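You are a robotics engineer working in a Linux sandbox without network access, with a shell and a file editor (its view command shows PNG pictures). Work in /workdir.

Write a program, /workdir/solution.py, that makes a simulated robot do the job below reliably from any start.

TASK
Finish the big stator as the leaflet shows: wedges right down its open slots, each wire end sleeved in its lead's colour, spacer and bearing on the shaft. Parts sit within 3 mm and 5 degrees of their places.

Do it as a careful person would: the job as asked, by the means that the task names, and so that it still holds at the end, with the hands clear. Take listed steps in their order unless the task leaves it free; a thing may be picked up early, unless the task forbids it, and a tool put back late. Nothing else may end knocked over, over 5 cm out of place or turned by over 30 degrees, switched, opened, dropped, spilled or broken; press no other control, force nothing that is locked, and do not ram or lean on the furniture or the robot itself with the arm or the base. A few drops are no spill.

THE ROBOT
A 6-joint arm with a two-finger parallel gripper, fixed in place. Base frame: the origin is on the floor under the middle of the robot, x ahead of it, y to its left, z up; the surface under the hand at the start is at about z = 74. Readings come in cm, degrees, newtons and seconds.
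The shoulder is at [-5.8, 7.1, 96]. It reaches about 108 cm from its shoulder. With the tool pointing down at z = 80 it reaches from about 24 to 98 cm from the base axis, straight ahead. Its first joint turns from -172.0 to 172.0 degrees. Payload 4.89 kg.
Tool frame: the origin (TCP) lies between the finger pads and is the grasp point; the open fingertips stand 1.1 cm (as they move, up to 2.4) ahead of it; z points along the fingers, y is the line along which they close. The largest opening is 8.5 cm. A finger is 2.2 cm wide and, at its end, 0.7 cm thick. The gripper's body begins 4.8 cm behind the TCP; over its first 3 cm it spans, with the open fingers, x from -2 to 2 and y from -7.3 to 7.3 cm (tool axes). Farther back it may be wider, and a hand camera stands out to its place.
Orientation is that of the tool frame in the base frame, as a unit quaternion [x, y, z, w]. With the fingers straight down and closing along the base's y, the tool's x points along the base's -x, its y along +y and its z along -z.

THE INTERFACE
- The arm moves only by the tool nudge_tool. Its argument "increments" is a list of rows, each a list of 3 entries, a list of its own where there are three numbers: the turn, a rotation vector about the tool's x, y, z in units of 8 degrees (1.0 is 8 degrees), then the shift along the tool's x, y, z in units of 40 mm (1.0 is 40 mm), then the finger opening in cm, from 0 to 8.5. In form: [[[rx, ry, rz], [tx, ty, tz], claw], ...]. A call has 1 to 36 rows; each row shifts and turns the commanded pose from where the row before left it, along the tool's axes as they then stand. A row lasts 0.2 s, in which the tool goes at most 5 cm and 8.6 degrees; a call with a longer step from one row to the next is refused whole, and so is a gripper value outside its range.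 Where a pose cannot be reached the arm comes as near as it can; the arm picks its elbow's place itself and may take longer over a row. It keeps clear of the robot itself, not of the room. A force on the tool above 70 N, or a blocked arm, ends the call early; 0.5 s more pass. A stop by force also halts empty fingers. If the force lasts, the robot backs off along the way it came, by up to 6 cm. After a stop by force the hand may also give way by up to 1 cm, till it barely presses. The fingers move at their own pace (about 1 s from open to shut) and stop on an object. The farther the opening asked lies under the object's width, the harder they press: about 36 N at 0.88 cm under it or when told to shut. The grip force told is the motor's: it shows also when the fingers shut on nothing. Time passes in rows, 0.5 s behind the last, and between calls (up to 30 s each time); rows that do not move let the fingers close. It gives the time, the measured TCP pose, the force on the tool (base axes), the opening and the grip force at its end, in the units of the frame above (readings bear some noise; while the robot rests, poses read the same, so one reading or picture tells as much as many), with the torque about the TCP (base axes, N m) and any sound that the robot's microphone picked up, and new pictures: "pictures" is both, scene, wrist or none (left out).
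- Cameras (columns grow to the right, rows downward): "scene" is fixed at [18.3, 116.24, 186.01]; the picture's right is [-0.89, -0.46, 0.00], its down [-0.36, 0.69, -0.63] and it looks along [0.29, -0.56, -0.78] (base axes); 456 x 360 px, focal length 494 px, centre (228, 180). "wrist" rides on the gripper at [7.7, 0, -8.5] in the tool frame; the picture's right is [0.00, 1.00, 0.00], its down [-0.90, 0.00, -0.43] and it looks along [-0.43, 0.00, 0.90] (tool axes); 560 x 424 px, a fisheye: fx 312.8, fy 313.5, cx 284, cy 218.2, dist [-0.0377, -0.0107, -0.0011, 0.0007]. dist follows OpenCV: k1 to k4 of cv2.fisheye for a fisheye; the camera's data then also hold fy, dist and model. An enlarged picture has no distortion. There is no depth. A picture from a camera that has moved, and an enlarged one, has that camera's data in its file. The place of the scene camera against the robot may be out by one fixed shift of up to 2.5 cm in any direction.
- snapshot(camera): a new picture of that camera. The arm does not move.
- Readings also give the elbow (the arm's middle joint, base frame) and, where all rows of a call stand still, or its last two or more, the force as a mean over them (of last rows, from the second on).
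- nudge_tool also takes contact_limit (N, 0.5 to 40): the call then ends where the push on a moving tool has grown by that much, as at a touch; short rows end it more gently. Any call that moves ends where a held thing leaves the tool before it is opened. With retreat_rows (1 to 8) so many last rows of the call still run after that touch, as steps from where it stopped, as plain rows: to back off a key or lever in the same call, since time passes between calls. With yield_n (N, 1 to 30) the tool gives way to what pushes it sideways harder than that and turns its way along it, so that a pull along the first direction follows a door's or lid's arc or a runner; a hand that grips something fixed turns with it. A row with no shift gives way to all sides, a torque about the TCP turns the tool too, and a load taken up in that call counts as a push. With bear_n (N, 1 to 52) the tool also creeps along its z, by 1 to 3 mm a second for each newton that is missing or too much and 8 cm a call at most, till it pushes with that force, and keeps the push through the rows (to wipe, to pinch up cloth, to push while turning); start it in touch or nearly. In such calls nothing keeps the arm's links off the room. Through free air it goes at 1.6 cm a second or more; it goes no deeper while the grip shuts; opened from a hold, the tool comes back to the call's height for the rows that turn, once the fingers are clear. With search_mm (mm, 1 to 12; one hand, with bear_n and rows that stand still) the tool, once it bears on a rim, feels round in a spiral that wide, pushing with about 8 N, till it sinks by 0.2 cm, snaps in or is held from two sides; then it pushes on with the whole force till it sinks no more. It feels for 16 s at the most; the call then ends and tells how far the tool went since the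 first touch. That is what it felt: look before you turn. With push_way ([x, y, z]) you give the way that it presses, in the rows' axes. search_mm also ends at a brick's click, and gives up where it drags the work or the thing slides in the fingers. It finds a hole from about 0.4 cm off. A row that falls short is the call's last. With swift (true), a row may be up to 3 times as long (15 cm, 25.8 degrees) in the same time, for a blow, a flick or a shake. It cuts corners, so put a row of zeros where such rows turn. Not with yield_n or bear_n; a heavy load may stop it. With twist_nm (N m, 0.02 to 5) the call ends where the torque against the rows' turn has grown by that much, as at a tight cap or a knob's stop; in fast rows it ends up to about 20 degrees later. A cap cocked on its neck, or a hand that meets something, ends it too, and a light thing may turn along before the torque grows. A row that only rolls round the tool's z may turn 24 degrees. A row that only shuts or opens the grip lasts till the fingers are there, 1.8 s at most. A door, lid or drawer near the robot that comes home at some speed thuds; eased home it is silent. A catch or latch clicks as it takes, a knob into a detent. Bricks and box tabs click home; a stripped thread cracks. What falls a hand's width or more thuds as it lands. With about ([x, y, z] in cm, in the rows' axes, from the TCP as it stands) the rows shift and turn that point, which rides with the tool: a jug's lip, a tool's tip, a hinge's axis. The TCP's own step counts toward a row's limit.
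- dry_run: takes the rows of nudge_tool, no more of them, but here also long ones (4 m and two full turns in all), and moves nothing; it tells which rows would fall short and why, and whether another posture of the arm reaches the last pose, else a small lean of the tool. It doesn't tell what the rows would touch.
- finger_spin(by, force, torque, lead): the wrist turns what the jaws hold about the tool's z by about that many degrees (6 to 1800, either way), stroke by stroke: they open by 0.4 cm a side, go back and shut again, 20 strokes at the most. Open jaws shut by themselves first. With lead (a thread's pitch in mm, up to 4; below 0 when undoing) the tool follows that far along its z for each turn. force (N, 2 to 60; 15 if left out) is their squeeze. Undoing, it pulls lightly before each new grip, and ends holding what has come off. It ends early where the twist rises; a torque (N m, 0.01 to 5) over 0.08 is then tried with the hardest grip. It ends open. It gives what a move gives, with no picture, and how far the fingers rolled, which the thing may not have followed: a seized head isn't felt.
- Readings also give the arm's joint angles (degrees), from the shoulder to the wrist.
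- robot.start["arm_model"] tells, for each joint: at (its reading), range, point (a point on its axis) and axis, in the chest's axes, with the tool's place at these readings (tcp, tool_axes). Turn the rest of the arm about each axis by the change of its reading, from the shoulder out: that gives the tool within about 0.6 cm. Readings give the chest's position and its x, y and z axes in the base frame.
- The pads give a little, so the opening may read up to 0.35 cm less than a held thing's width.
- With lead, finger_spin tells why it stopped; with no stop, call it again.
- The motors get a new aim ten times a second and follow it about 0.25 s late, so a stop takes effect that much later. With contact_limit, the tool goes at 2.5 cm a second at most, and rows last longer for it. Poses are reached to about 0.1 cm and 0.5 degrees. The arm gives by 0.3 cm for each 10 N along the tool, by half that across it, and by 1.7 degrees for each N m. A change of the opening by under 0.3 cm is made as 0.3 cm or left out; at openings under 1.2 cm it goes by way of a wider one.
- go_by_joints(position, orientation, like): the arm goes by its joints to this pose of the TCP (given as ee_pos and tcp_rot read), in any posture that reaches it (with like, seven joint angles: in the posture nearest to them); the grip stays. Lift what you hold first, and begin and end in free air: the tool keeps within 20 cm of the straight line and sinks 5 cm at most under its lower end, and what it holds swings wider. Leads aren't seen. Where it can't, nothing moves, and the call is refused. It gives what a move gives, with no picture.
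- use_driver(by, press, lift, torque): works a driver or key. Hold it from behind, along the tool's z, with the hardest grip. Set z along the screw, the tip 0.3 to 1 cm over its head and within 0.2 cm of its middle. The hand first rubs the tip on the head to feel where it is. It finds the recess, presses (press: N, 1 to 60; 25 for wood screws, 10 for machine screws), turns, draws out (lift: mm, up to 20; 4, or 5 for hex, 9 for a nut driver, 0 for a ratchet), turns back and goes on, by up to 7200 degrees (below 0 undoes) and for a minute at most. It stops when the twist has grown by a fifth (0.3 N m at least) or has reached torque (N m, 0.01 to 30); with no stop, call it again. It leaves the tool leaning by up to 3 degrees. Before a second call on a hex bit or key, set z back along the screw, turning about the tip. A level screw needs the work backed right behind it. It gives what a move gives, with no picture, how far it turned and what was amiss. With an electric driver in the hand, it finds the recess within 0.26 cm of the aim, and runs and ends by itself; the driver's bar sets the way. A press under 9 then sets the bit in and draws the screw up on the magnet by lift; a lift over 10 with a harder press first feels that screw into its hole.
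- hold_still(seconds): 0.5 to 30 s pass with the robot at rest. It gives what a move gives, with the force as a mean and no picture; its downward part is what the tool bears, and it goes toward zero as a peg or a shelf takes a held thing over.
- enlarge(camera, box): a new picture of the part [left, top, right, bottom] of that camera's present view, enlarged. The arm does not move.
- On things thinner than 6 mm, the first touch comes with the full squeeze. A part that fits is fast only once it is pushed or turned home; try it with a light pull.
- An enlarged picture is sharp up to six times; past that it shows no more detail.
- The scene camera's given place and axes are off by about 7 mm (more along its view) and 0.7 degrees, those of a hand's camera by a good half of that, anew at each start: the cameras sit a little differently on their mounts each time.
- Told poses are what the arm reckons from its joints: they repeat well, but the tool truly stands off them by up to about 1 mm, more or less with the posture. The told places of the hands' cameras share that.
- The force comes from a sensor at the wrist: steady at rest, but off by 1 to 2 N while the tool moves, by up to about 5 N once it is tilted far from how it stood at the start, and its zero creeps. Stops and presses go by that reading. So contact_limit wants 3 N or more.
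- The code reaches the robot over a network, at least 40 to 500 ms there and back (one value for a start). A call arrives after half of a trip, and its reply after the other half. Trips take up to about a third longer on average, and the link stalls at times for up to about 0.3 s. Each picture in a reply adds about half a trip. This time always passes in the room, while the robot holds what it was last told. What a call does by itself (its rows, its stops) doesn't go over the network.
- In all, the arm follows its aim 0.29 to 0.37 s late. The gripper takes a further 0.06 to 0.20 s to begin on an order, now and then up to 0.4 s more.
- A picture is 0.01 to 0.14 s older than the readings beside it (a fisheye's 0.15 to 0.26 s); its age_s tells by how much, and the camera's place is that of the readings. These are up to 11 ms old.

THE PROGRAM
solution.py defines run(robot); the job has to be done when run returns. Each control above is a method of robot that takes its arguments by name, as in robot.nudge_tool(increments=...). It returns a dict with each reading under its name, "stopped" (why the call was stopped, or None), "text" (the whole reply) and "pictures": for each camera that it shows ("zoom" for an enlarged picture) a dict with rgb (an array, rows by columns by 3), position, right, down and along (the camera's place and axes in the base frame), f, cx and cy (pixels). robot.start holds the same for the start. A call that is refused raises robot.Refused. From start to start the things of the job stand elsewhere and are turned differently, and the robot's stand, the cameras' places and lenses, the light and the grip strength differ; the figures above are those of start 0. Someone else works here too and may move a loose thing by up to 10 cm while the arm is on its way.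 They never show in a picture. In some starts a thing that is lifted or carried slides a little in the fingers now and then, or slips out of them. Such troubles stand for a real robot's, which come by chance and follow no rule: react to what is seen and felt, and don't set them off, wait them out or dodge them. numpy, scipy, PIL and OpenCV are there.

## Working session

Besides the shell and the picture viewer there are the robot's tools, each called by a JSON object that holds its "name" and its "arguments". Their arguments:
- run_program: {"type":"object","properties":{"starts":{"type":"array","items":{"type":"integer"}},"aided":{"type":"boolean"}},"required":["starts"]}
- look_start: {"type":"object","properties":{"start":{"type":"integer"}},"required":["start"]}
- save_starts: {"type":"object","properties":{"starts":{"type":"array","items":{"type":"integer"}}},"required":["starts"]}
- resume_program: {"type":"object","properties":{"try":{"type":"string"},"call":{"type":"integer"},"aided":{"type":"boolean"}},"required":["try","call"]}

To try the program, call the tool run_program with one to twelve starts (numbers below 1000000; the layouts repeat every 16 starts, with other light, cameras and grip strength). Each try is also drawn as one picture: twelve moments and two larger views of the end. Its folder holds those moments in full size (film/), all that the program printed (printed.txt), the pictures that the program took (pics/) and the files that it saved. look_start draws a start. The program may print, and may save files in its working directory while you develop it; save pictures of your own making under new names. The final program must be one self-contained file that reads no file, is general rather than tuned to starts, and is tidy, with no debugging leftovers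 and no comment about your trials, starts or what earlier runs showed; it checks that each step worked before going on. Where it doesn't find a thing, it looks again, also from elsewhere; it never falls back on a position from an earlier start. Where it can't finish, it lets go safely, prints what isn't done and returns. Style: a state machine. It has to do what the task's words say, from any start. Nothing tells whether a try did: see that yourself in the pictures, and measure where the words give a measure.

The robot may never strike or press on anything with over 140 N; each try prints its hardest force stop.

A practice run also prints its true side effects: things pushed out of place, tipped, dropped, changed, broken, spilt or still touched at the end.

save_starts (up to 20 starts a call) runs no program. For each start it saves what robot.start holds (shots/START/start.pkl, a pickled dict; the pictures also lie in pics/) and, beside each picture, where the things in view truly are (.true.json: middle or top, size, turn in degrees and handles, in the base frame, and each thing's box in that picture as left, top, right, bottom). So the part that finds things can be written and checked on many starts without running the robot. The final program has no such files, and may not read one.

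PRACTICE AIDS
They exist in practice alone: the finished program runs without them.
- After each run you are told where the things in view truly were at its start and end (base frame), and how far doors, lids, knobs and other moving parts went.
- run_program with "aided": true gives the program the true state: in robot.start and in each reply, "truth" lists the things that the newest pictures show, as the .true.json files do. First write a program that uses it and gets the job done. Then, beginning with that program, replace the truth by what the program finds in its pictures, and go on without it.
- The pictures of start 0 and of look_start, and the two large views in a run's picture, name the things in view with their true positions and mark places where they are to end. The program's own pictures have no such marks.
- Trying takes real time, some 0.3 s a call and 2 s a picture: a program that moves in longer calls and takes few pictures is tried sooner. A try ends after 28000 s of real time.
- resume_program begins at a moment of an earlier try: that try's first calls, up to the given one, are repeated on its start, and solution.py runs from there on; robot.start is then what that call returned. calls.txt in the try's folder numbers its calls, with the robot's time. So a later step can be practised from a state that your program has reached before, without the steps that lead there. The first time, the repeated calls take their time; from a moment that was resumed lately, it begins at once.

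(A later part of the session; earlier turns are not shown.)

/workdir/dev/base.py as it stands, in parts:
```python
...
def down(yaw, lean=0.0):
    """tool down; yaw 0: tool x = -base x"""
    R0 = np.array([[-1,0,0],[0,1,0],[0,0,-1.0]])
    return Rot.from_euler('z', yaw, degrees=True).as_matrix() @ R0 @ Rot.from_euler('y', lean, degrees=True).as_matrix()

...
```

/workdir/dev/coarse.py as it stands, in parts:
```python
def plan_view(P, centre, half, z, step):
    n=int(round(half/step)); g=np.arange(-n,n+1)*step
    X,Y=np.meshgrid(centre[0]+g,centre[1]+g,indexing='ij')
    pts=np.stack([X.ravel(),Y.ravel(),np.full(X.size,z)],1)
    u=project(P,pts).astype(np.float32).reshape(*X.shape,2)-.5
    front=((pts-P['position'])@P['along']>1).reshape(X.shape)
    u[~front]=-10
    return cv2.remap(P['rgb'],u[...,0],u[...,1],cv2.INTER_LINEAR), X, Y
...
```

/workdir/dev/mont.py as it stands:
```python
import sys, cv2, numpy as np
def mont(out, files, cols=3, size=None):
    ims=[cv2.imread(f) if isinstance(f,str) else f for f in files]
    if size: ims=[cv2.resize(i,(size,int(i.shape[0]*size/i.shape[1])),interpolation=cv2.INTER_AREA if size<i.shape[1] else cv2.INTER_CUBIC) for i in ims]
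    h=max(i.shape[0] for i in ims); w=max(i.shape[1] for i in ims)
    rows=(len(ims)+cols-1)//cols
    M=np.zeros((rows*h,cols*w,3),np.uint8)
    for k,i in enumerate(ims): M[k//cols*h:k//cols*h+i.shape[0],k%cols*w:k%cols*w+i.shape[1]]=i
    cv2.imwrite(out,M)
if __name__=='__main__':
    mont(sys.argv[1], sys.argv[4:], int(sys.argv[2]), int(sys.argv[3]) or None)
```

View /workdir/m.png

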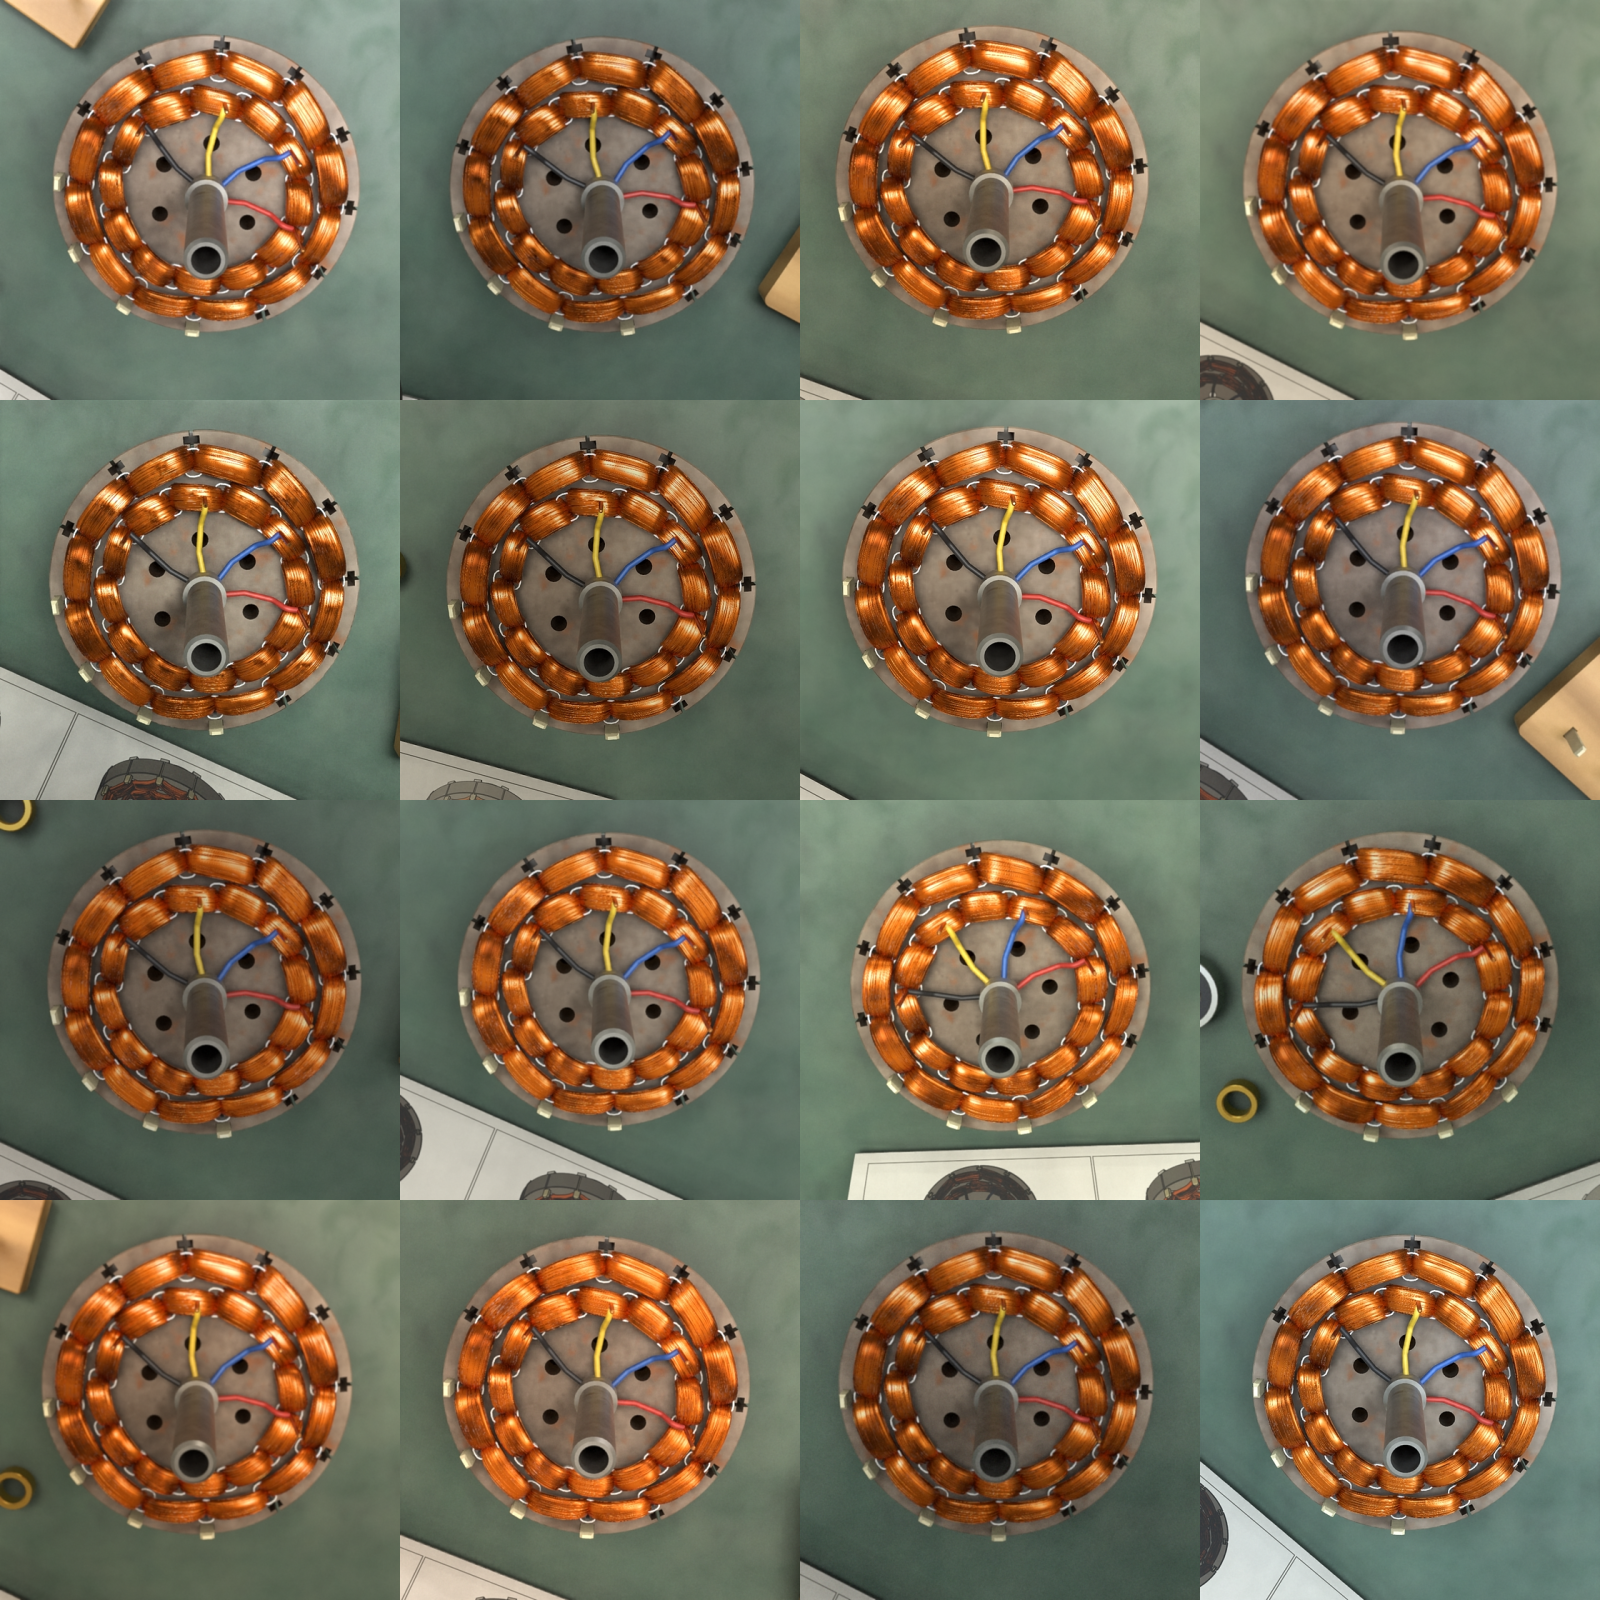

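View /workdir/m2.png

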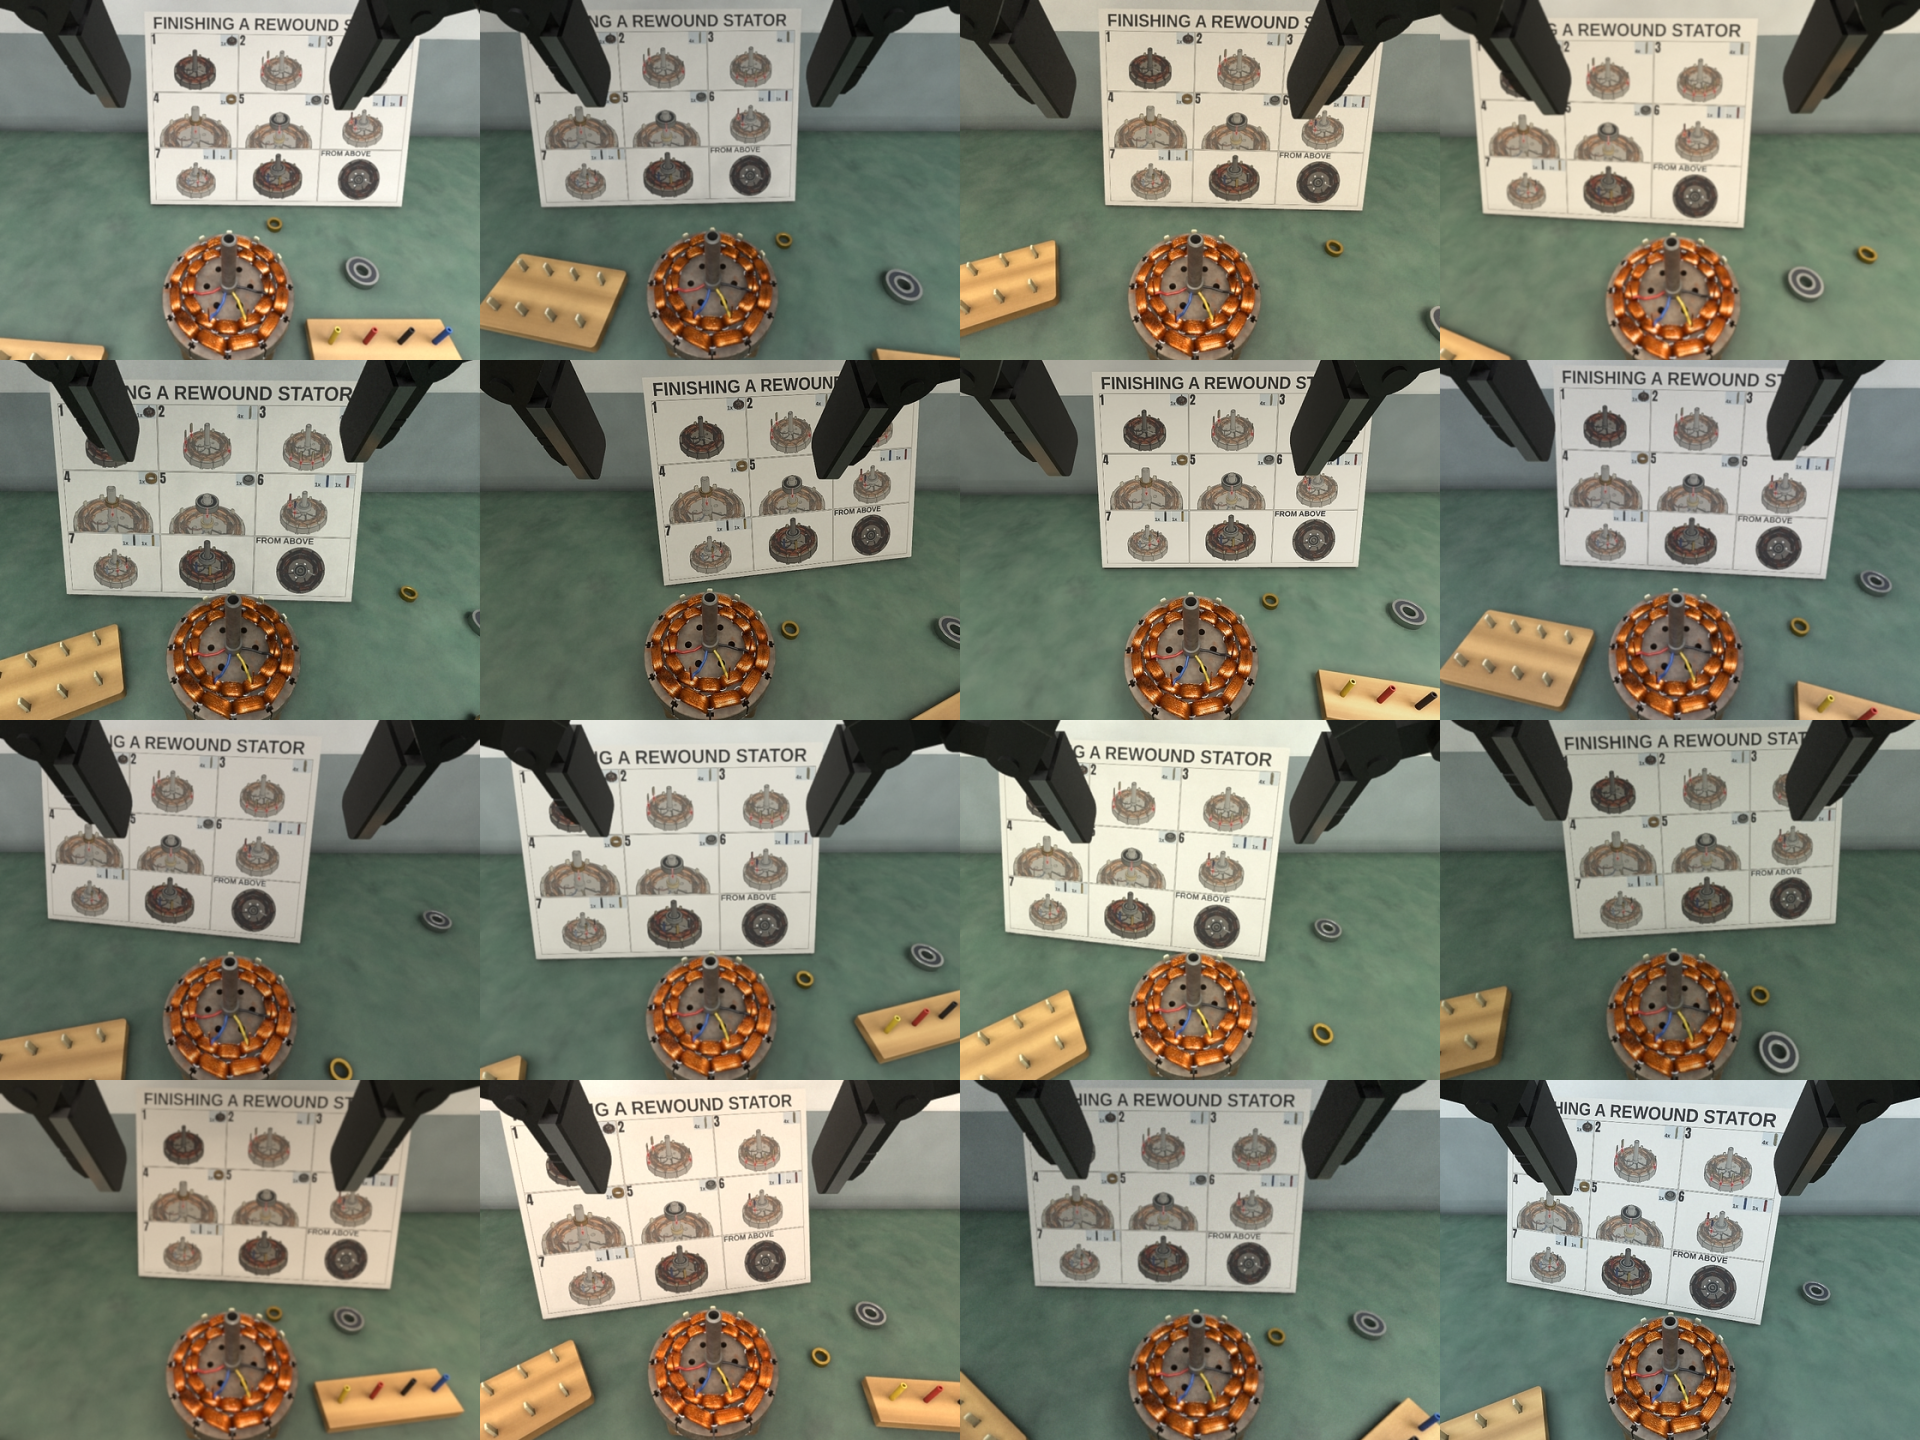

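View /workdir/m3.png

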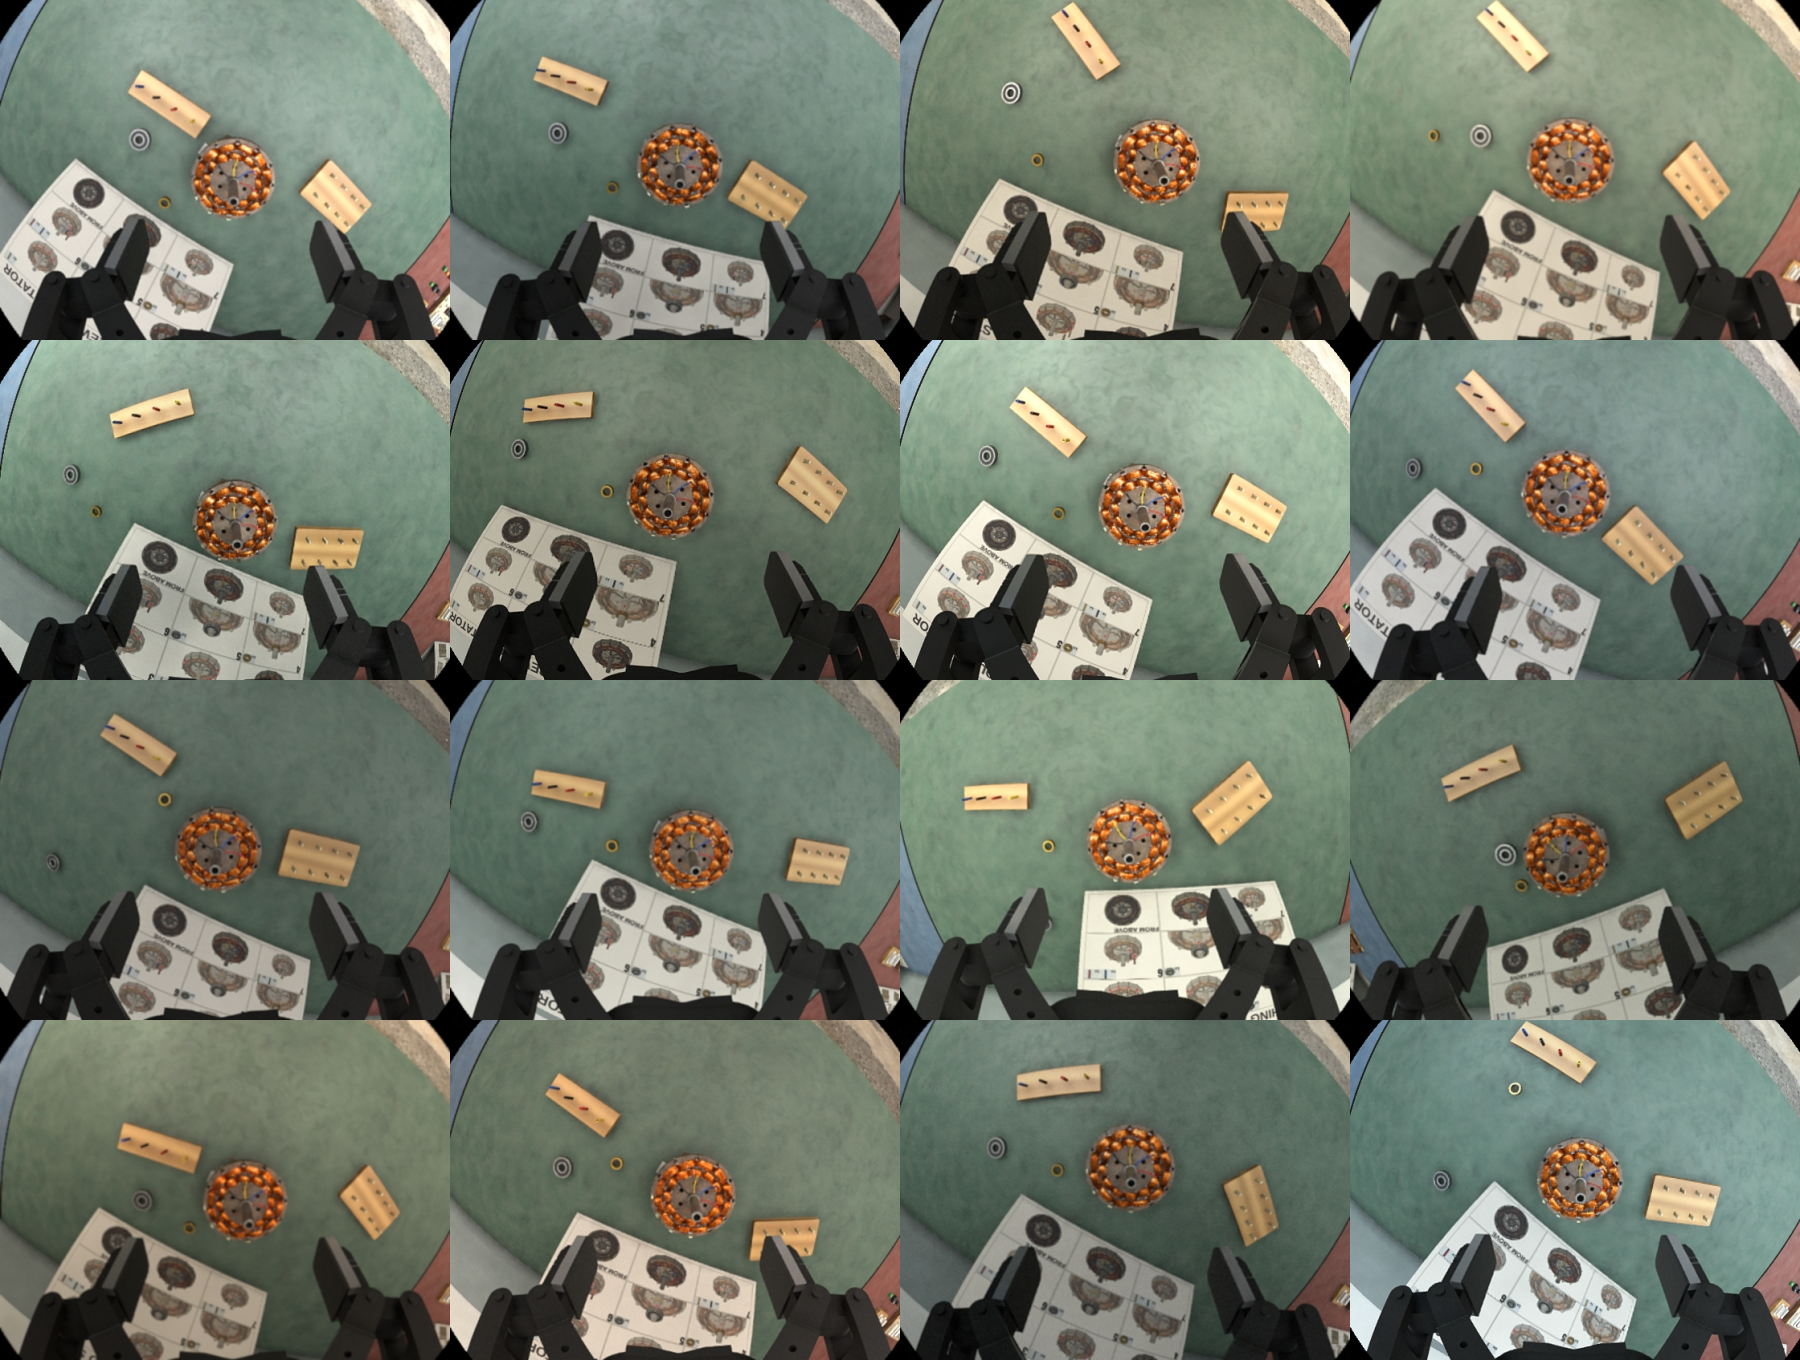

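```bash
cd /workdir
cat > dev/p1_vision.py <<'EOF'
"""Finishes the rewound stator as its leaflet shows: wedges, spacer, bearing, sleeves.

Lengths are in cm and angles in degrees. The hand camera is calibrated on the stator;
each part is then measured where it stands, again in the fingers, and set in by sight
and touch.
"""
import cv2
import numpy as np
from scipy import ndimage
from scipy.optimize import least_squares
from scipy.spatial.transform import Rotation

UP = np.array([0.0, 0.0, 1.0])

# The stator: origin in the middle of the core's top, x to the back, heights over the core.
CORE_HEIGHT = 6.4
CORE_R = 7.0
SHAFT_TOP, SHAFT_BORE = 8.45, 0.487
VENT_CIRCLE, VENT_R = 2.344, 0.362
SLOT_IN, SLOT_OUT, SLOT_HALF = 6.47, 6.79, 0.339
SLOT_R = (SLOT_IN + SLOT_OUT) / 2
SLOT_ORDER = (60, 90, 120, 270, 150, 180, 210, 240)

# The hand: the camera's nominal place and axes (columns: right, down, along) in the tool frame.
CAMERA_AT = np.array([7.65, 0.0, -8.38])
CAMERA_AXES = np.array([[0.0, -0.9029, -0.4299], [1.0, 0.0, 0.0], [0.0, -0.4299, 0.9029]])


# ---------------------------------------------------------------- geometry

def heading(angle):
    """The level unit vector(s) at this angle."""
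    a = np.radians(angle)
    return np.stack([np.cos(a), np.sin(a), np.zeros_like(a)], -1)


def bearing_of(v):
    return float(np.degrees(np.arctan2(v[1], v[0])))


def wrap(angle, period=360.0):
    return (angle + period / 2) % period - period / 2


def turn(rotvec):
    return Rotation.from_rotvec(rotvec, degrees=True).as_matrix()


def unit(v):
    return v / np.maximum(np.linalg.norm(v, axis=-1, keepdims=True), 1e-12)


def pointing_down(yaw, lean=0.0):
    """Tool axes with the fingers down and the camera looking toward `yaw`.

    A positive lean turns the camera's view toward straight down.
    """
    return turn(UP * yaw) @ np.diag([-1.0, 1.0, -1.0]) @ turn([0, lean, 0])


def circle(centre, radius, n):
    """Points of a level circle and their outward normals."""
    out = heading(np.arange(n) * 360.0 / n)
    return np.asarray(centre) + radius * out, out


# ---------------------------------------------------------------- pictures

class View:
    """A picture with its camera.

    `mount` corrects the told camera: a shift and a turn in its own axes, and the
    focal length in per cent.
    """

    def __init__(self, picture, mount=None):
        self.picture = picture
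        self.rgb = picture.get("rgb")
        u, _, vt = np.linalg.svd(np.stack([picture[k] for k in ("right", "down", "along")], 1))
        self.told_axes, self.told_at = u @ vt, np.asarray(picture["position"], float)
        self.tool_axes = self.told_axes @ CAMERA_AXES.T
        self.tool_at = self.told_at - self.tool_axes @ CAMERA_AT
        self.centre = np.array([picture["cx"], picture["cy"]])
        self.dist = picture["dist"] if picture.get("model") == "fisheye" else None
        self.correct(np.zeros(7) if mount is None else mount)

    def correct(self, mount):
        self.at = self.told_at + self.told_axes @ mount[:3]
        self.axes = self.told_axes @ turn(mount[3:6])
        f = self.picture["f"]
        self.f = np.array([f, self.picture.get("fy", f)]) * (1 + mount[6] / 100)
        return self

    def project(self, points):
        c = (np.asarray(points, float) - self.at) @ self.axes
        if self.dist is None:
            return self.centre + self.f * c[..., :2] / np.maximum(c[..., 2:], 1e-3)
        r = np.maximum(np.linalg.norm(c[..., :2], axis=-1, keepdims=True), 1e-9)
        t = np.arctan2(r, c[..., 2:])
        bent = t * np.polyval([*self.dist[::-1], 1.0], np.minimum(t, 1.3) ** 2)
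        return self.centre + self.f * bent * c[..., :2] / r

    def shows(self, pixels, margin=2):
        h, w = self.rgb.shape[:2]
        return ((pixels > margin) & (pixels < np.array([w, h]) - margin)).all(-1)

    def plan(self, centre, half, step):
        """The picture laid on the level plane through `centre`, and the points of that plane."""
        g = np.arange(-round(half / step), round(half / step) + 1) * step
        points = np.asarray(centre) + np.stack(np.meshgrid(g, g, [0.0], indexing="ij"), -1)[:, :, 0]
        return sample(self.rgb, self.project(points), cv2.BORDER_CONSTANT), points


def sample(image, pixels, border=cv2.BORDER_REPLICATE):
    """The image at a 2-d array of pixel places."""
    p = np.clip(pixels - 0.5, -1e4, 1e4).astype(np.float32)
    return cv2.remap(image.astype(np.float32), p[..., 0], p[..., 1], cv2.INTER_LINEAR, borderMode=border)


def grey(rgb):
    return rgb.astype(np.float32).mean(-1)


def log_ratio(rgb, a, b):
    """How much channel a outweighs channel b, whatever the brightness."""
    return np.log((rgb[..., a] + 8.0) / (rgb[..., b] + 8.0)).astype(np.float32)


def peak(score):
    return np.unravel_index(np.argmax(score), score.shape)


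def area_mean(image, mask):
    return cv2.filter2D(image, -1, (mask / mask.sum()).astype(np.float32))


def polar_grid(half, step):
    g = np.arange(-round(half / step), round(half / step) + 1) * step
    x, y = np.meshgrid(g, g, indexing="ij")
    return np.hypot(x, y), np.degrees(np.arctan2(y, x))


def find_edges(image, pixels, normals, reach):
    """The steepest rise of the image along each normal within `reach` pixels, and its slope.

    With a colour image, the steepest change of either sign counts.
    """
    steps = np.arange(-reach - 1.5, reach + 1.51, 0.5)
    along = np.stack([-normals[:, 1], normals[:, 0]], 1)
    line = pixels[:, None] + steps[None, :, None] * normals[:, None]
    profile = sum(sample(image, line + k * along[:, None]) for k in (-1.5, 0, 1.5)) / 3
    slope = 2 * ndimage.gaussian_filter1d(profile, 1.6, axis=1, order=1)
    if slope.ndim == 3:
        slope = np.linalg.norm(slope, axis=2)
    rows = np.arange(len(pixels))
    i = np.argmax(slope[:, 3:-3], 1) + 3
    a, b, c = slope[rows, i - 1], slope[rows, i], slope[rows, i + 1]
    offset = steps[i] + 0.5 * np.clip(0.5 * (a - c) / np.minimum(a - 2 * b + c, -1e-9), -1, 1)
    return pixels + offset[:, None] * normals, np.where((b >= a) & (b >= c), b, 0.0)


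def level_normals(view, points, outward):
    """Picture normals of level edges that face `outward`."""
    pixels = view.project(points)
    along = unit(view.project(points + 0.01 * np.cross(UP, outward)) - pixels)
    normals = np.stack([along[:, 1], -along[:, 0]], 1)
    side = np.sum(normals * (view.project(points + 0.01 * outward) - pixels), 1)
    return pixels, normals * np.sign(side)[:, None]


# ---------------------------------------------------------------- the stator

def find_stator(view, centre, half):
    """Where the ring of copper windings lies in the picture, or None."""
    step = 0.3
    rgb, points = view.plan(centre, half, step)
    copper = (np.clip((log_ratio(rgb, 0, 1) - 0.15) / 0.3, 0, 1)
              * np.clip((log_ratio(rgb, 1, 2) - 0.1) / 0.3, 0, 1))
    r, angle = polar_grid(9.6, step)
    ring = np.min([area_mean(copper, (r > 3.8) & (r < 6.2) & (abs(wrap(angle - a)) < 60))
                   for a in range(0, 360, 60)], 0)
    score = ring - 0.7 * area_mean(copper, r < 2.7) - 0.7 * area_mean(copper, (r > 7.5) & (r < 9.5))
    return points[peak(score)] if score.max() > 0.3 else None


def stator_edges(slots):
    """Points on the edges of the stator's dark openings, and their normals, in its own frame."""
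    edges = [circle(VENT_CIRCLE * heading(a), VENT_R, 16) for a in range(30, 360, 60)]
    edges.append(circle(UP * SHAFT_TOP, SHAFT_BORE, 32))
    for angle in slots:
        out, side = heading(angle), heading(angle + 90)
        for s in (-1, 1):
            for r in np.linspace(SLOT_IN, SLOT_OUT, 7)[2:5]:
                edges.append(([r * out + s * SLOT_HALF * side], [s * side]))
            for w in (0.6 * s * SLOT_HALF, 0.75 * s * SLOT_HALF):
                edges.append(([SLOT_OUT * out + w * side, SLOT_IN * out + w * side], [out, -out]))
    return np.vstack([e[0] for e in edges]), np.vstack([e[1] for e in edges])


def match_stator(view, centre, yaws):
    """The middle and yaw that lay the vents and open slots best on dark spots of the picture."""
    step, reach = 0.06, 26
    rgb, points = view.plan(centre, 9.0, step)
    light = np.log(rgb.max(-1) + 12)
    dark = cv2.GaussianBlur(light, None, 0.45 / step) - cv2.GaussianBlur(light, None, 0.12 / step)
    dark = np.clip(dark, -0.1, 0.5)
    spots = np.vstack([VENT_CIRCLE * heading(np.arange(30, 360, 60.0)),
                       SLOT_R * heading(np.array(SLOT_ORDER, float))])
    mid = len(dark) // 2
    best = (-1.0, None, None)
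    for yaw in yaws:
        cells = np.round((spots @ turn(UP * yaw).T)[:, :2] / step).astype(int) + mid
        score = sum(dark[i - reach:i + reach + 1, j - reach:j + reach + 1] for i, j in cells) / len(cells)
        if score.max() > best[0]:
            i, j = peak(score)
            best = (score.max(), points[mid - reach + i, mid - reach + j], yaw)
    return best


def see_stator_edges(view, centre, yaw, slots, reach):
    """The stator's edge points (own frame) that the picture shows, their pixels and normals."""
    own, outward = stator_edges(slots)
    axes = turn(UP * yaw)
    pixels, normals = level_normals(view, centre + own @ axes.T, outward @ axes.T)
    found, slope = find_edges(grey(view.rgb), pixels, normals, reach)
    good = (slope > 5) & view.shows(pixels)
    return own[good], found[good], normals[good]


def edge_misfit(view, centre, yaw, seen):
    own, found, normals = seen
    return np.sum((view.project(centre + own @ turn(UP * yaw).T) - found) * normals, 1)


def calibrate(views, rough):
    """The stator's middle and yaw and the camera's mount error, from views all round it.

    Returns None where the model doesn't fit every view.
    """
    yaw = match_stator(views[0], rough, np.arange(0, 360, 1.5))[2]
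    seen = []
    for view in views:
        _, centre, own_yaw = match_stator(view, rough, yaw + np.arange(-3, 3.1, 0.75))
        pose = np.r_[centre, own_yaw, 0, 0]

        def tipped(x, view=view):
            """The view swung about the stator, which shifts the shaft's top against the core."""
            swing = turn([x[4], x[5], 0])
            view.correct(np.zeros(7))
            view.at, view.axes = x[:3] + swing @ (view.at - x[:3]), swing @ view.axes
            return view

        for reach in (7, 5, 3, 2):
            edges = see_stator_edges(tipped(pose), pose[:3], pose[3], SLOT_ORDER, reach)
            if len(edges[0]) < 80:
                return None
            pose = least_squares(lambda x: np.r_[edge_misfit(tipped(x), x[:3], x[3], edges), x[4:] * 0.3],
                                 pose, loss="cauchy", f_scale=reach / 5).x
        seen.append(edges)

    spread = np.array([0.5, 0.5, 0.5, 0.8, 0.8, 0.8, 0.5])

    def misfit(x):
        sway = x[11:].reshape(-1, 3)
        edges = [edge_misfit(v.correct(x[4:11]), x[:3] + s, x[3], e) for v, s, e in zip(views, sway, seen)]
        return np.r_[np.concatenate(edges), 0.3 * x[4:11] / spread, 0.3 * x[11:] / 0.015]

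    x = least_squares(misfit, np.r_[rough, yaw, np.zeros(7 + 3 * len(views))], loss="soft_l1", f_scale=0.5).x
    x = least_squares(misfit, x, loss="cauchy", f_scale=0.5).x
    errors = np.split(np.abs(misfit(x)), np.cumsum([len(e[0]) for e in seen]))[:-1]
    if max(np.median(e) for e in errors) > 0.45 or np.abs(x[11:]).max() > 0.12:
        return None
    return x[:3], x[3], x[4:11], [np.median(e) for e in errors], x[11:]
EOF
cat > dev/t2.py <<'EOF'
import pickle,time
exec(open('dev/p1_vision.py').read())
np.set_printoptions(precision=2,suppress=True,linewidth=200)
out={}
for s in range(16):
    o=pickle.load(open(f'data/s{s}/over.pkl','rb'))
    c=find_stator(View(o['r']),np.r_[o['last']['ee_pos'][:2],81],30); c[2]=80.4
    D=[pickle.load(open(f'data/s{s}/v{k}.pkl','rb')) for k in range(4)]
    V=[View(d['r']) for d in D]; t=time.time()
    r=calibrate(V,c)
    mt=np.mean([v.tool_axes.T@(v.told_at-d['last']['ee_pos']) for v,d in zip(V,D)],0)
    print(s,*( (r[0],round(r[1],2),r[2],np.array(r[3]),abs(r[4]).max().round(3)) if r else (None,)),mt,round(time.time()-t,1)); out[s]=r
pickle.dump(out,open('data/cal.pkl','wb'))
EOF
python3 dev/t2.py
```

```text
0 [64.6  46.49 80.46] 359.98 [-0.09 -0.19 -0.44 -0.16 -0.19 -0.62  0.34] [0.08 0.07 0.11 0.1 ] 0.023 [ 7.64 -0.04 -8.37] 0.3
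1 [74.46 26.43 80.51] -0.03 [-0.14 -0.3  -0.71 -0.04 -0.06 -0.06  0.54] [0.09 0.11 0.11 0.12] 0.053 [ 7.72 -0.04 -8.38] 0.3
2 [69.51 31.63 80.5 ] -0.06 [-0.33  0.37  0.33  0.14 -0.37 -0.27  0.12] [0.12 0.1  0.14 0.07] 0.022 [ 7.67  0.02 -8.4 ] 0.3
3 [64.49 31.44 80.46] -0.05 [ 0.04  0.07  0.41 -0.59  0.67  0.24  0.08] [0.15 0.19 0.18 0.24] 0.024 [ 7.69  0.02 -8.4 ] 0.3
4 [64.59 31.58 80.46] 0.17 [ 0.18 -0.42 -0.19 -0.12  0.36 -0.33  0.02] [0.17 0.15 0.19 0.12] 0.013 [ 7.64  0.03 -8.37] 0.3
5 [69.55 31.47 80.46] 0.01 [-0.05  0.34  0.09  0.16 -0.41  0.08  0.09] [0.25 0.22 0.21 0.19] 0.03 [ 7.67 -0.03 -8.39] 0.3
6 [69.39 46.58 80.46] 0.08 [-0.31  0.2   0.54 -0.17 -0.16  0.29 -0.  ] [0.24 0.26 0.24 0.22] 0.011 [ 7.7   0.04 -8.38] 0.3
7 [69.49 41.43 80.43] 0.11 [-0.39 -0.2   0.37  0.62 -0.24  0.22 -0.06] [0.08 0.07 0.14 0.12] 0.019 [ 7.72 -0.04 -8.37] 0.3
8 [69.5  26.45 80.5 ] -0.02 [ 0.16  0.34  0.31  0.04  0.1  -0.22  0.04] [0.07 0.12 0.12 0.11] 0.042 [ 7.71 -0.05 -8.39] 0.3
9 [64.65 36.55 80.54] 0.01 [-0.24  0.16 -0.67  0.25  0.41 -0.03 -0.53] [0.08 0.12 0.18 0.18] 0.033 [ 7.63  0.01 -8.37] 0.3
10 [62.26 43.05 80.42] 45.08 [-0.01  0.38 -0.79  0.06  0.03 -0.17  0.21] [0.11 0.11 0.11 0.11] 0.014 [ 7.68 -0.05 -8.36] 0.3
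11 [ 64.6  -23.45  80.52] 0.02 [ 0.27 -0.34  0.42 -0.18 -0.02 -0.07  0.33] [0.09 0.1  0.13 0.09] 0.027 [ 7.66  0.01 -8.39] 0.4
12 [69.44 36.63 80.5 ] 0.1 [-0.1  -0.08 -0.21 -0.39 -0.24  0.11  0.52] [0.18 0.23 0.21 0.29] 0.072 [ 7.64  0.02 -8.35] 0.3
13 [64.41 46.67 80.41] 0.15 [-0.02  0.1  -0.29  0.29 -0.06 -0.01  0.26] [0.09 0.07 0.11 0.07] 0.02 [ 7.69  0.04 -8.37] 0.3
14 [64.45 36.58 80.51] 0.02 [ 0.17 -0.41  0.17  0.09  0.2  -0.19  0.29] [0.07 0.1  0.12 0.14] 0.014 [ 7.68  0.03 -8.39] 0.3
15 [64.49 41.56 80.45] 0.06 [ 0.06  0.04 -0.36 -0.2   0.17 -0.14 -0.2 ] [0.2  0.21 0.18 0.15] 0.029 [ 7.67  0.05 -8.37] 0.3
```

```bash
cd /workdir; cat > dev/p3_hand.py <<'EOF'


# ---------------------------------------------------------------- the hand

class Hand:
    """Moves the tool in the base frame and takes calibrated pictures."""

    def __init__(self, robot):
        self.robot = robot
        self.reply = robot.start
        self.opening = 8.5
        self.mount = np.zeros(7)
        self.lens = robot.start["pictures"]["wrist"]

    @property
    def at(self):
        return np.array(self.reply["ee_pos"], float)

    @property
    def axes(self):
        return Rotation.from_quat(self.reply["tcp_rot"]).as_matrix()

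    @property
    def yaw(self):
        return bearing_of(np.cross(self.axes[:, 1], UP))

    @property
    def lean(self):
        z = self.axes[:, 2]
        return float(np.degrees(np.arctan2(-z @ heading(self.yaw), -z[2])))

    @property
    def width(self):
        return self.reply["gripper_width"]

    def send(self, rows, **options):
        """Runs the rows; tells whether they ran to their end."""
        for i in range(0, len(rows), 36):
            self.reply = self.robot.nudge_tool(increments=rows[i:i + 36], **options)
            if self.reply["stopped"]:
                return False
        return True

    def row(self, rotvec=(0, 0, 0), shift=(0, 0, 0)):
        return [[float(a) / 8 for a in rotvec], [float(s) / 4 for s in shift], float(self.opening)]

    def travel(self, *stops, pace=3.5, **options):
        """Goes in straight lines through the stops, each (place, yaw, lean).

        The yaw turns the way that keeps the camera on the robot's side of the wrist.
        """
        at, axes, lean = self.at, self.axes, self.lean
        yaw = bearing_of(at) + wrap(self.yaw - bearing_of(at))
        rows = []
        for place, to_yaw, to_lean in stops:
            to_yaw = bearing_of(place) + wrap(to_yaw - bearing_of(place))
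            swing = np.hypot(to_yaw - yaw, to_lean - lean)
            n = int(max(np.linalg.norm(place - at) / pace, swing / 7.0)) + 1
            for k in range(1, n + 1):
                then = pointing_down(yaw + (to_yaw - yaw) * k / n, lean + (to_lean - lean) * k / n)
                rotvec = Rotation.from_matrix(axes.T @ then).as_rotvec(degrees=True)
                rows.append(self.row(rotvec, axes.T @ (place - at) / n))
                axes = then
            at, yaw, lean = place, to_yaw, to_lean
        return self.send(rows + [self.row()], **options)

    def shift(self, *legs, pace=0.5, rest=1, **options):
        """Shifts the tool by one leg after the other (base axes), `pace` cm a row."""
        rows = []
        for leg in legs:
            n = int(np.linalg.norm(leg) / pace - 1e-6) + 1
            rows += [self.row(shift=self.axes.T @ leg / n)] * n
        return self.send(rows + [self.row()] * rest, **options)

    def grip(self, opening):
        self.opening = opening
        self.send([self.row()])

    def look(self):
        return View(self.robot.snapshot(camera="wrist")["pictures"]["wrist"], self.mount)

    def zoom(self, points, margin=8):
        """An enlarged picture that holds these points."""
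        axes = self.axes @ CAMERA_AXES
        now = dict(self.lens, position=self.at + self.axes @ CAMERA_AT,
                   right=axes[:, 0], down=axes[:, 1], along=axes[:, 2])
        pixels = View(now, self.mount).project(np.reshape(points, (-1, 3)))
        size = np.array(self.lens["rgb"].shape[1::-1])
        half = min(max(np.ptp(pixels, axis=0).max() / 2 + margin, 47), size.min() / 2)
        middle = np.clip((pixels.min(0) + pixels.max(0)) / 2, half, size - half)
        box = [int(v) for v in (*(middle - half), *(middle + half))]
        return View(self.robot.enlarge(camera="wrist", box=box)["pictures"]["zoom"], self.mount)


def viewpoint(target, distance, yaw, lean):
    """The stop from which the camera looks straight at the target."""
    axes = pointing_down(yaw, lean)
    return target - distance * axes @ CAMERA_AXES[:, 2] - axes @ CAMERA_AT, yaw, lean
EOF
cat > dev/x0.py <<'EOF'

import pickle
def keep(name, v, h=None):
    cv2.imwrite(name+'.png', v.rgb[:,:,::-1]); pickle.dump(dict(pic=v.picture, mount=None if h is None else h.mount, last=None if h is None else {k:x for k,x in h.reply.items() if k!='pictures'}), open(name+'.pkl','wb'))
def say(h, tag):
    r=h.reply; print(tag, r['time_s'], r['ee_pos'], 'F',r['force'], 'w',r['gripper_width'], r['finger_force'], r['stopped'], [l for l in r['text'].split('\n') if l.split(':')[0] not in ('time_s','ee_pos','tcp_rot','force','mean force','wrist_torque','gripper_width','finger_force','joint angles','elbow','chest position','chest axes',"joints allow a turn about the tool's z of")])
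def scene(h, name, X, half=38):
    u=View(h.robot.start['pictures']['scene']).project(X)
    r=h.robot.enlarge(camera='scene', box=[int(u[0]-half),int(u[1]-half*.8),int(u[0]+half),int(u[1]+half*.8)])
    cv2.imwrite(name+'.png', r['pictures']['zoom']['rgb'][:,:,::-1])
def setup(robot):
    h=Hand(robot)
    c=find_stator(View(robot.start['pictures']['scene']), np.array([45,0,81.]), 90); az=bearing_of(c)
    h.travel(viewpoint(c,40,az,8)); c=find_stator(h.look(),c,15); c[2]=80.45
    V=[]
    for yaw,lean,d in [(0,10,28),(-80,0,26),(0,-20,28),(80,0,26)]:
        h.travel(viewpoint(c+UP,d,az+yaw,lean)); V.append(h.zoom(np.vstack([circle(c,7.3,12)[0],c+UP*9])))
    c,yaw,h.mount,*_=calibrate(V,c); print(c,yaw,h.mount)
    return h,c,yaw
EOF
cat > dev/x1.py <<'EOF'
def run(robot):
    h,c,syaw=setup(robot)
    W=np.array([58.5,62.0,74.6+c[2]-80.4])+[0.08,-0.02,0]; y=-3
    h.opening=1.6
    g=W+UP*(3.2-1.0+2.4)
    h.travel((np.r_[g[:2],98],y,0),(g+UP*2.5,y,0)); say(h,'hover')
    keep('a0',h.zoom([W,W+UP*3.2]),h)
    h.shift(-UP*2.5,contact_limit=6); say(h,'down'); keep('a1',h.zoom([W,W+UP*3.2]),h)
    h.grip(0); say(h,'grip'); keep('a2',h.zoom([W,W+UP*3.2]),h)
    h.shift(UP*2); say(h,'up'); keep('a3',h.zoom([W+UP*2,W+UP*5.2]),h)
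    sa=syaw+90; S=c+SLOT_R*heading(sa); y=sa-90
    t=S+UP*(2.2+2.4+0.5)
    h.travel((np.r_[g[:2],94],-3,0),(np.r_[t[:2],94],y,0),(t,y,0)); say(h,'over')
    keep('a4',h.zoom([S,S+UP*3.7]),h); scene(h,'a5',S+UP*2); keep('a6',h.look(),h)
    h.shift(-UP*1.3,pace=.1,contact_limit=4); say(h,'in'); keep('a7',h.zoom([S,S+UP*3]),h); scene(h,'a8',S+UP*2)
EOF
cat dev/p1_vision.py dev/p3_hand.py dev/x0.py dev/x1.py > solution.py
cat > dev/last.sh <<'EOF'
ls -d /workdir/runs/*/ | sort | tail -1
EOF
```

```text
(no output)
```

{"name": "run_program", "arguments": {"starts": [0]}}

```text
start 0: the program ran to its end; ended at 42 s after 25 calls; force stops 0; side effects: fs wedge7 is still touched; picture: runs/010_start0/film.png
truly, at the start (base frame, cm): red sleeve middle [60.9, 31.6, 77.3], turned -90.0 degrees; yellow sleeve middle [60.9, 35.4, 77.3], turned -90.0 degrees; brass spacer middle [77.8, 39.5, 74.5], turned 85.0 degrees; sealed bearing middle [69.8, 28.7, 74.6], turned 85.0 degrees
truly, at the end (base frame, cm): slot wedge middle [64.5, 53.1, 81.9], turned -90.0 degrees; slot wedge middle [54.1, 73.1, 76.2], turned -93.0 degrees; slot wedge middle [53.9, 69.5, 76.2], turned -93.0 degrees; slot wedge middle [53.7, 65.9, 76.2], turned -93.0 degrees; slot wedge middle [53.5, 62.3, 76.2], turned -93.0 degrees; slot wedge middle [59.1, 72.8, 76.2], turned -93.0 degrees; slot wedge middle [58.9, 69.2, 76.2], turned -93.0 degrees; slot wedge middle [58.7, 65.6, 76.2], turned -93.0 degrees; red sleeve middle [60.9, 31.6, 77.3], turned -90.0 degrees; blue sleeve middle [61.0, 24.0, 77.3], turned -90.0 degrees; yellow sleeve middle [60.9, 35.4, 77.3], turned -90.0 degrees; black sleeve middle [61.0, 27.8, 77.3], turned -90.0 degrees; brass spacer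 middle [77.8, 39.5, 74.5], turned 85.0 degrees; sealed bearing middle [69.8, 28.7, 74.6], turned 85.0 degrees; big unfinished stator middle [64.5, 46.5, 82.1], turned -90.0 degrees; slotted wedge block middle [56.3, 67.5, 74.8], turned -93.0 degrees
[64.58077848 46.46676747 80.4781384 ] 360.0200012496813 [-0.10825598 -0.19712622 -0.47321858 -0.15693498 -0.16774655 -0.66056216
  0.34498279]
hover 25.0 [58.59, 61.98, 81.74] F [-0.9, 0.2, 0.5] w 1.6 0.0 None []
down 27.7 [58.56, 61.99, 79.21] F [0.1, 0.2, 0.0] w 1.6 0.0 None []
grip 30.0 [58.57, 61.99, 79.22] F [0.0, 0.1, 0.1] w 0.28 30.5 None []
up 32.5 [58.6, 61.98, 81.22] F [-0.3, 0.1, -0.9] w 0.28 30.0 None []
over 36.5 [64.68, 53.06, 85.56] F [-0.4, 1.3, 0.5] w 0.28 30.3 None []
in 40.7 [64.64, 53.05, 84.85] F [-0.5, -0.4, -1.4] w 0.28 30.7 stopped in row 10: the force on the tool changed by as much as was asked; the commanded pose now lies on the row's line, as far along as the tool got ["stopped in row 10: the force on the tool changed by as much as was asked; the commanded pose now lies on the row's line, as far along as the tool got"]
```

```bash
cd /workdir; D=$(sh dev/last.sh); python3 dev/mont.py m.png 3 0 $D/a{0,1,2,3,4,5,6,7,8}.png
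```

```text
(no output)
```

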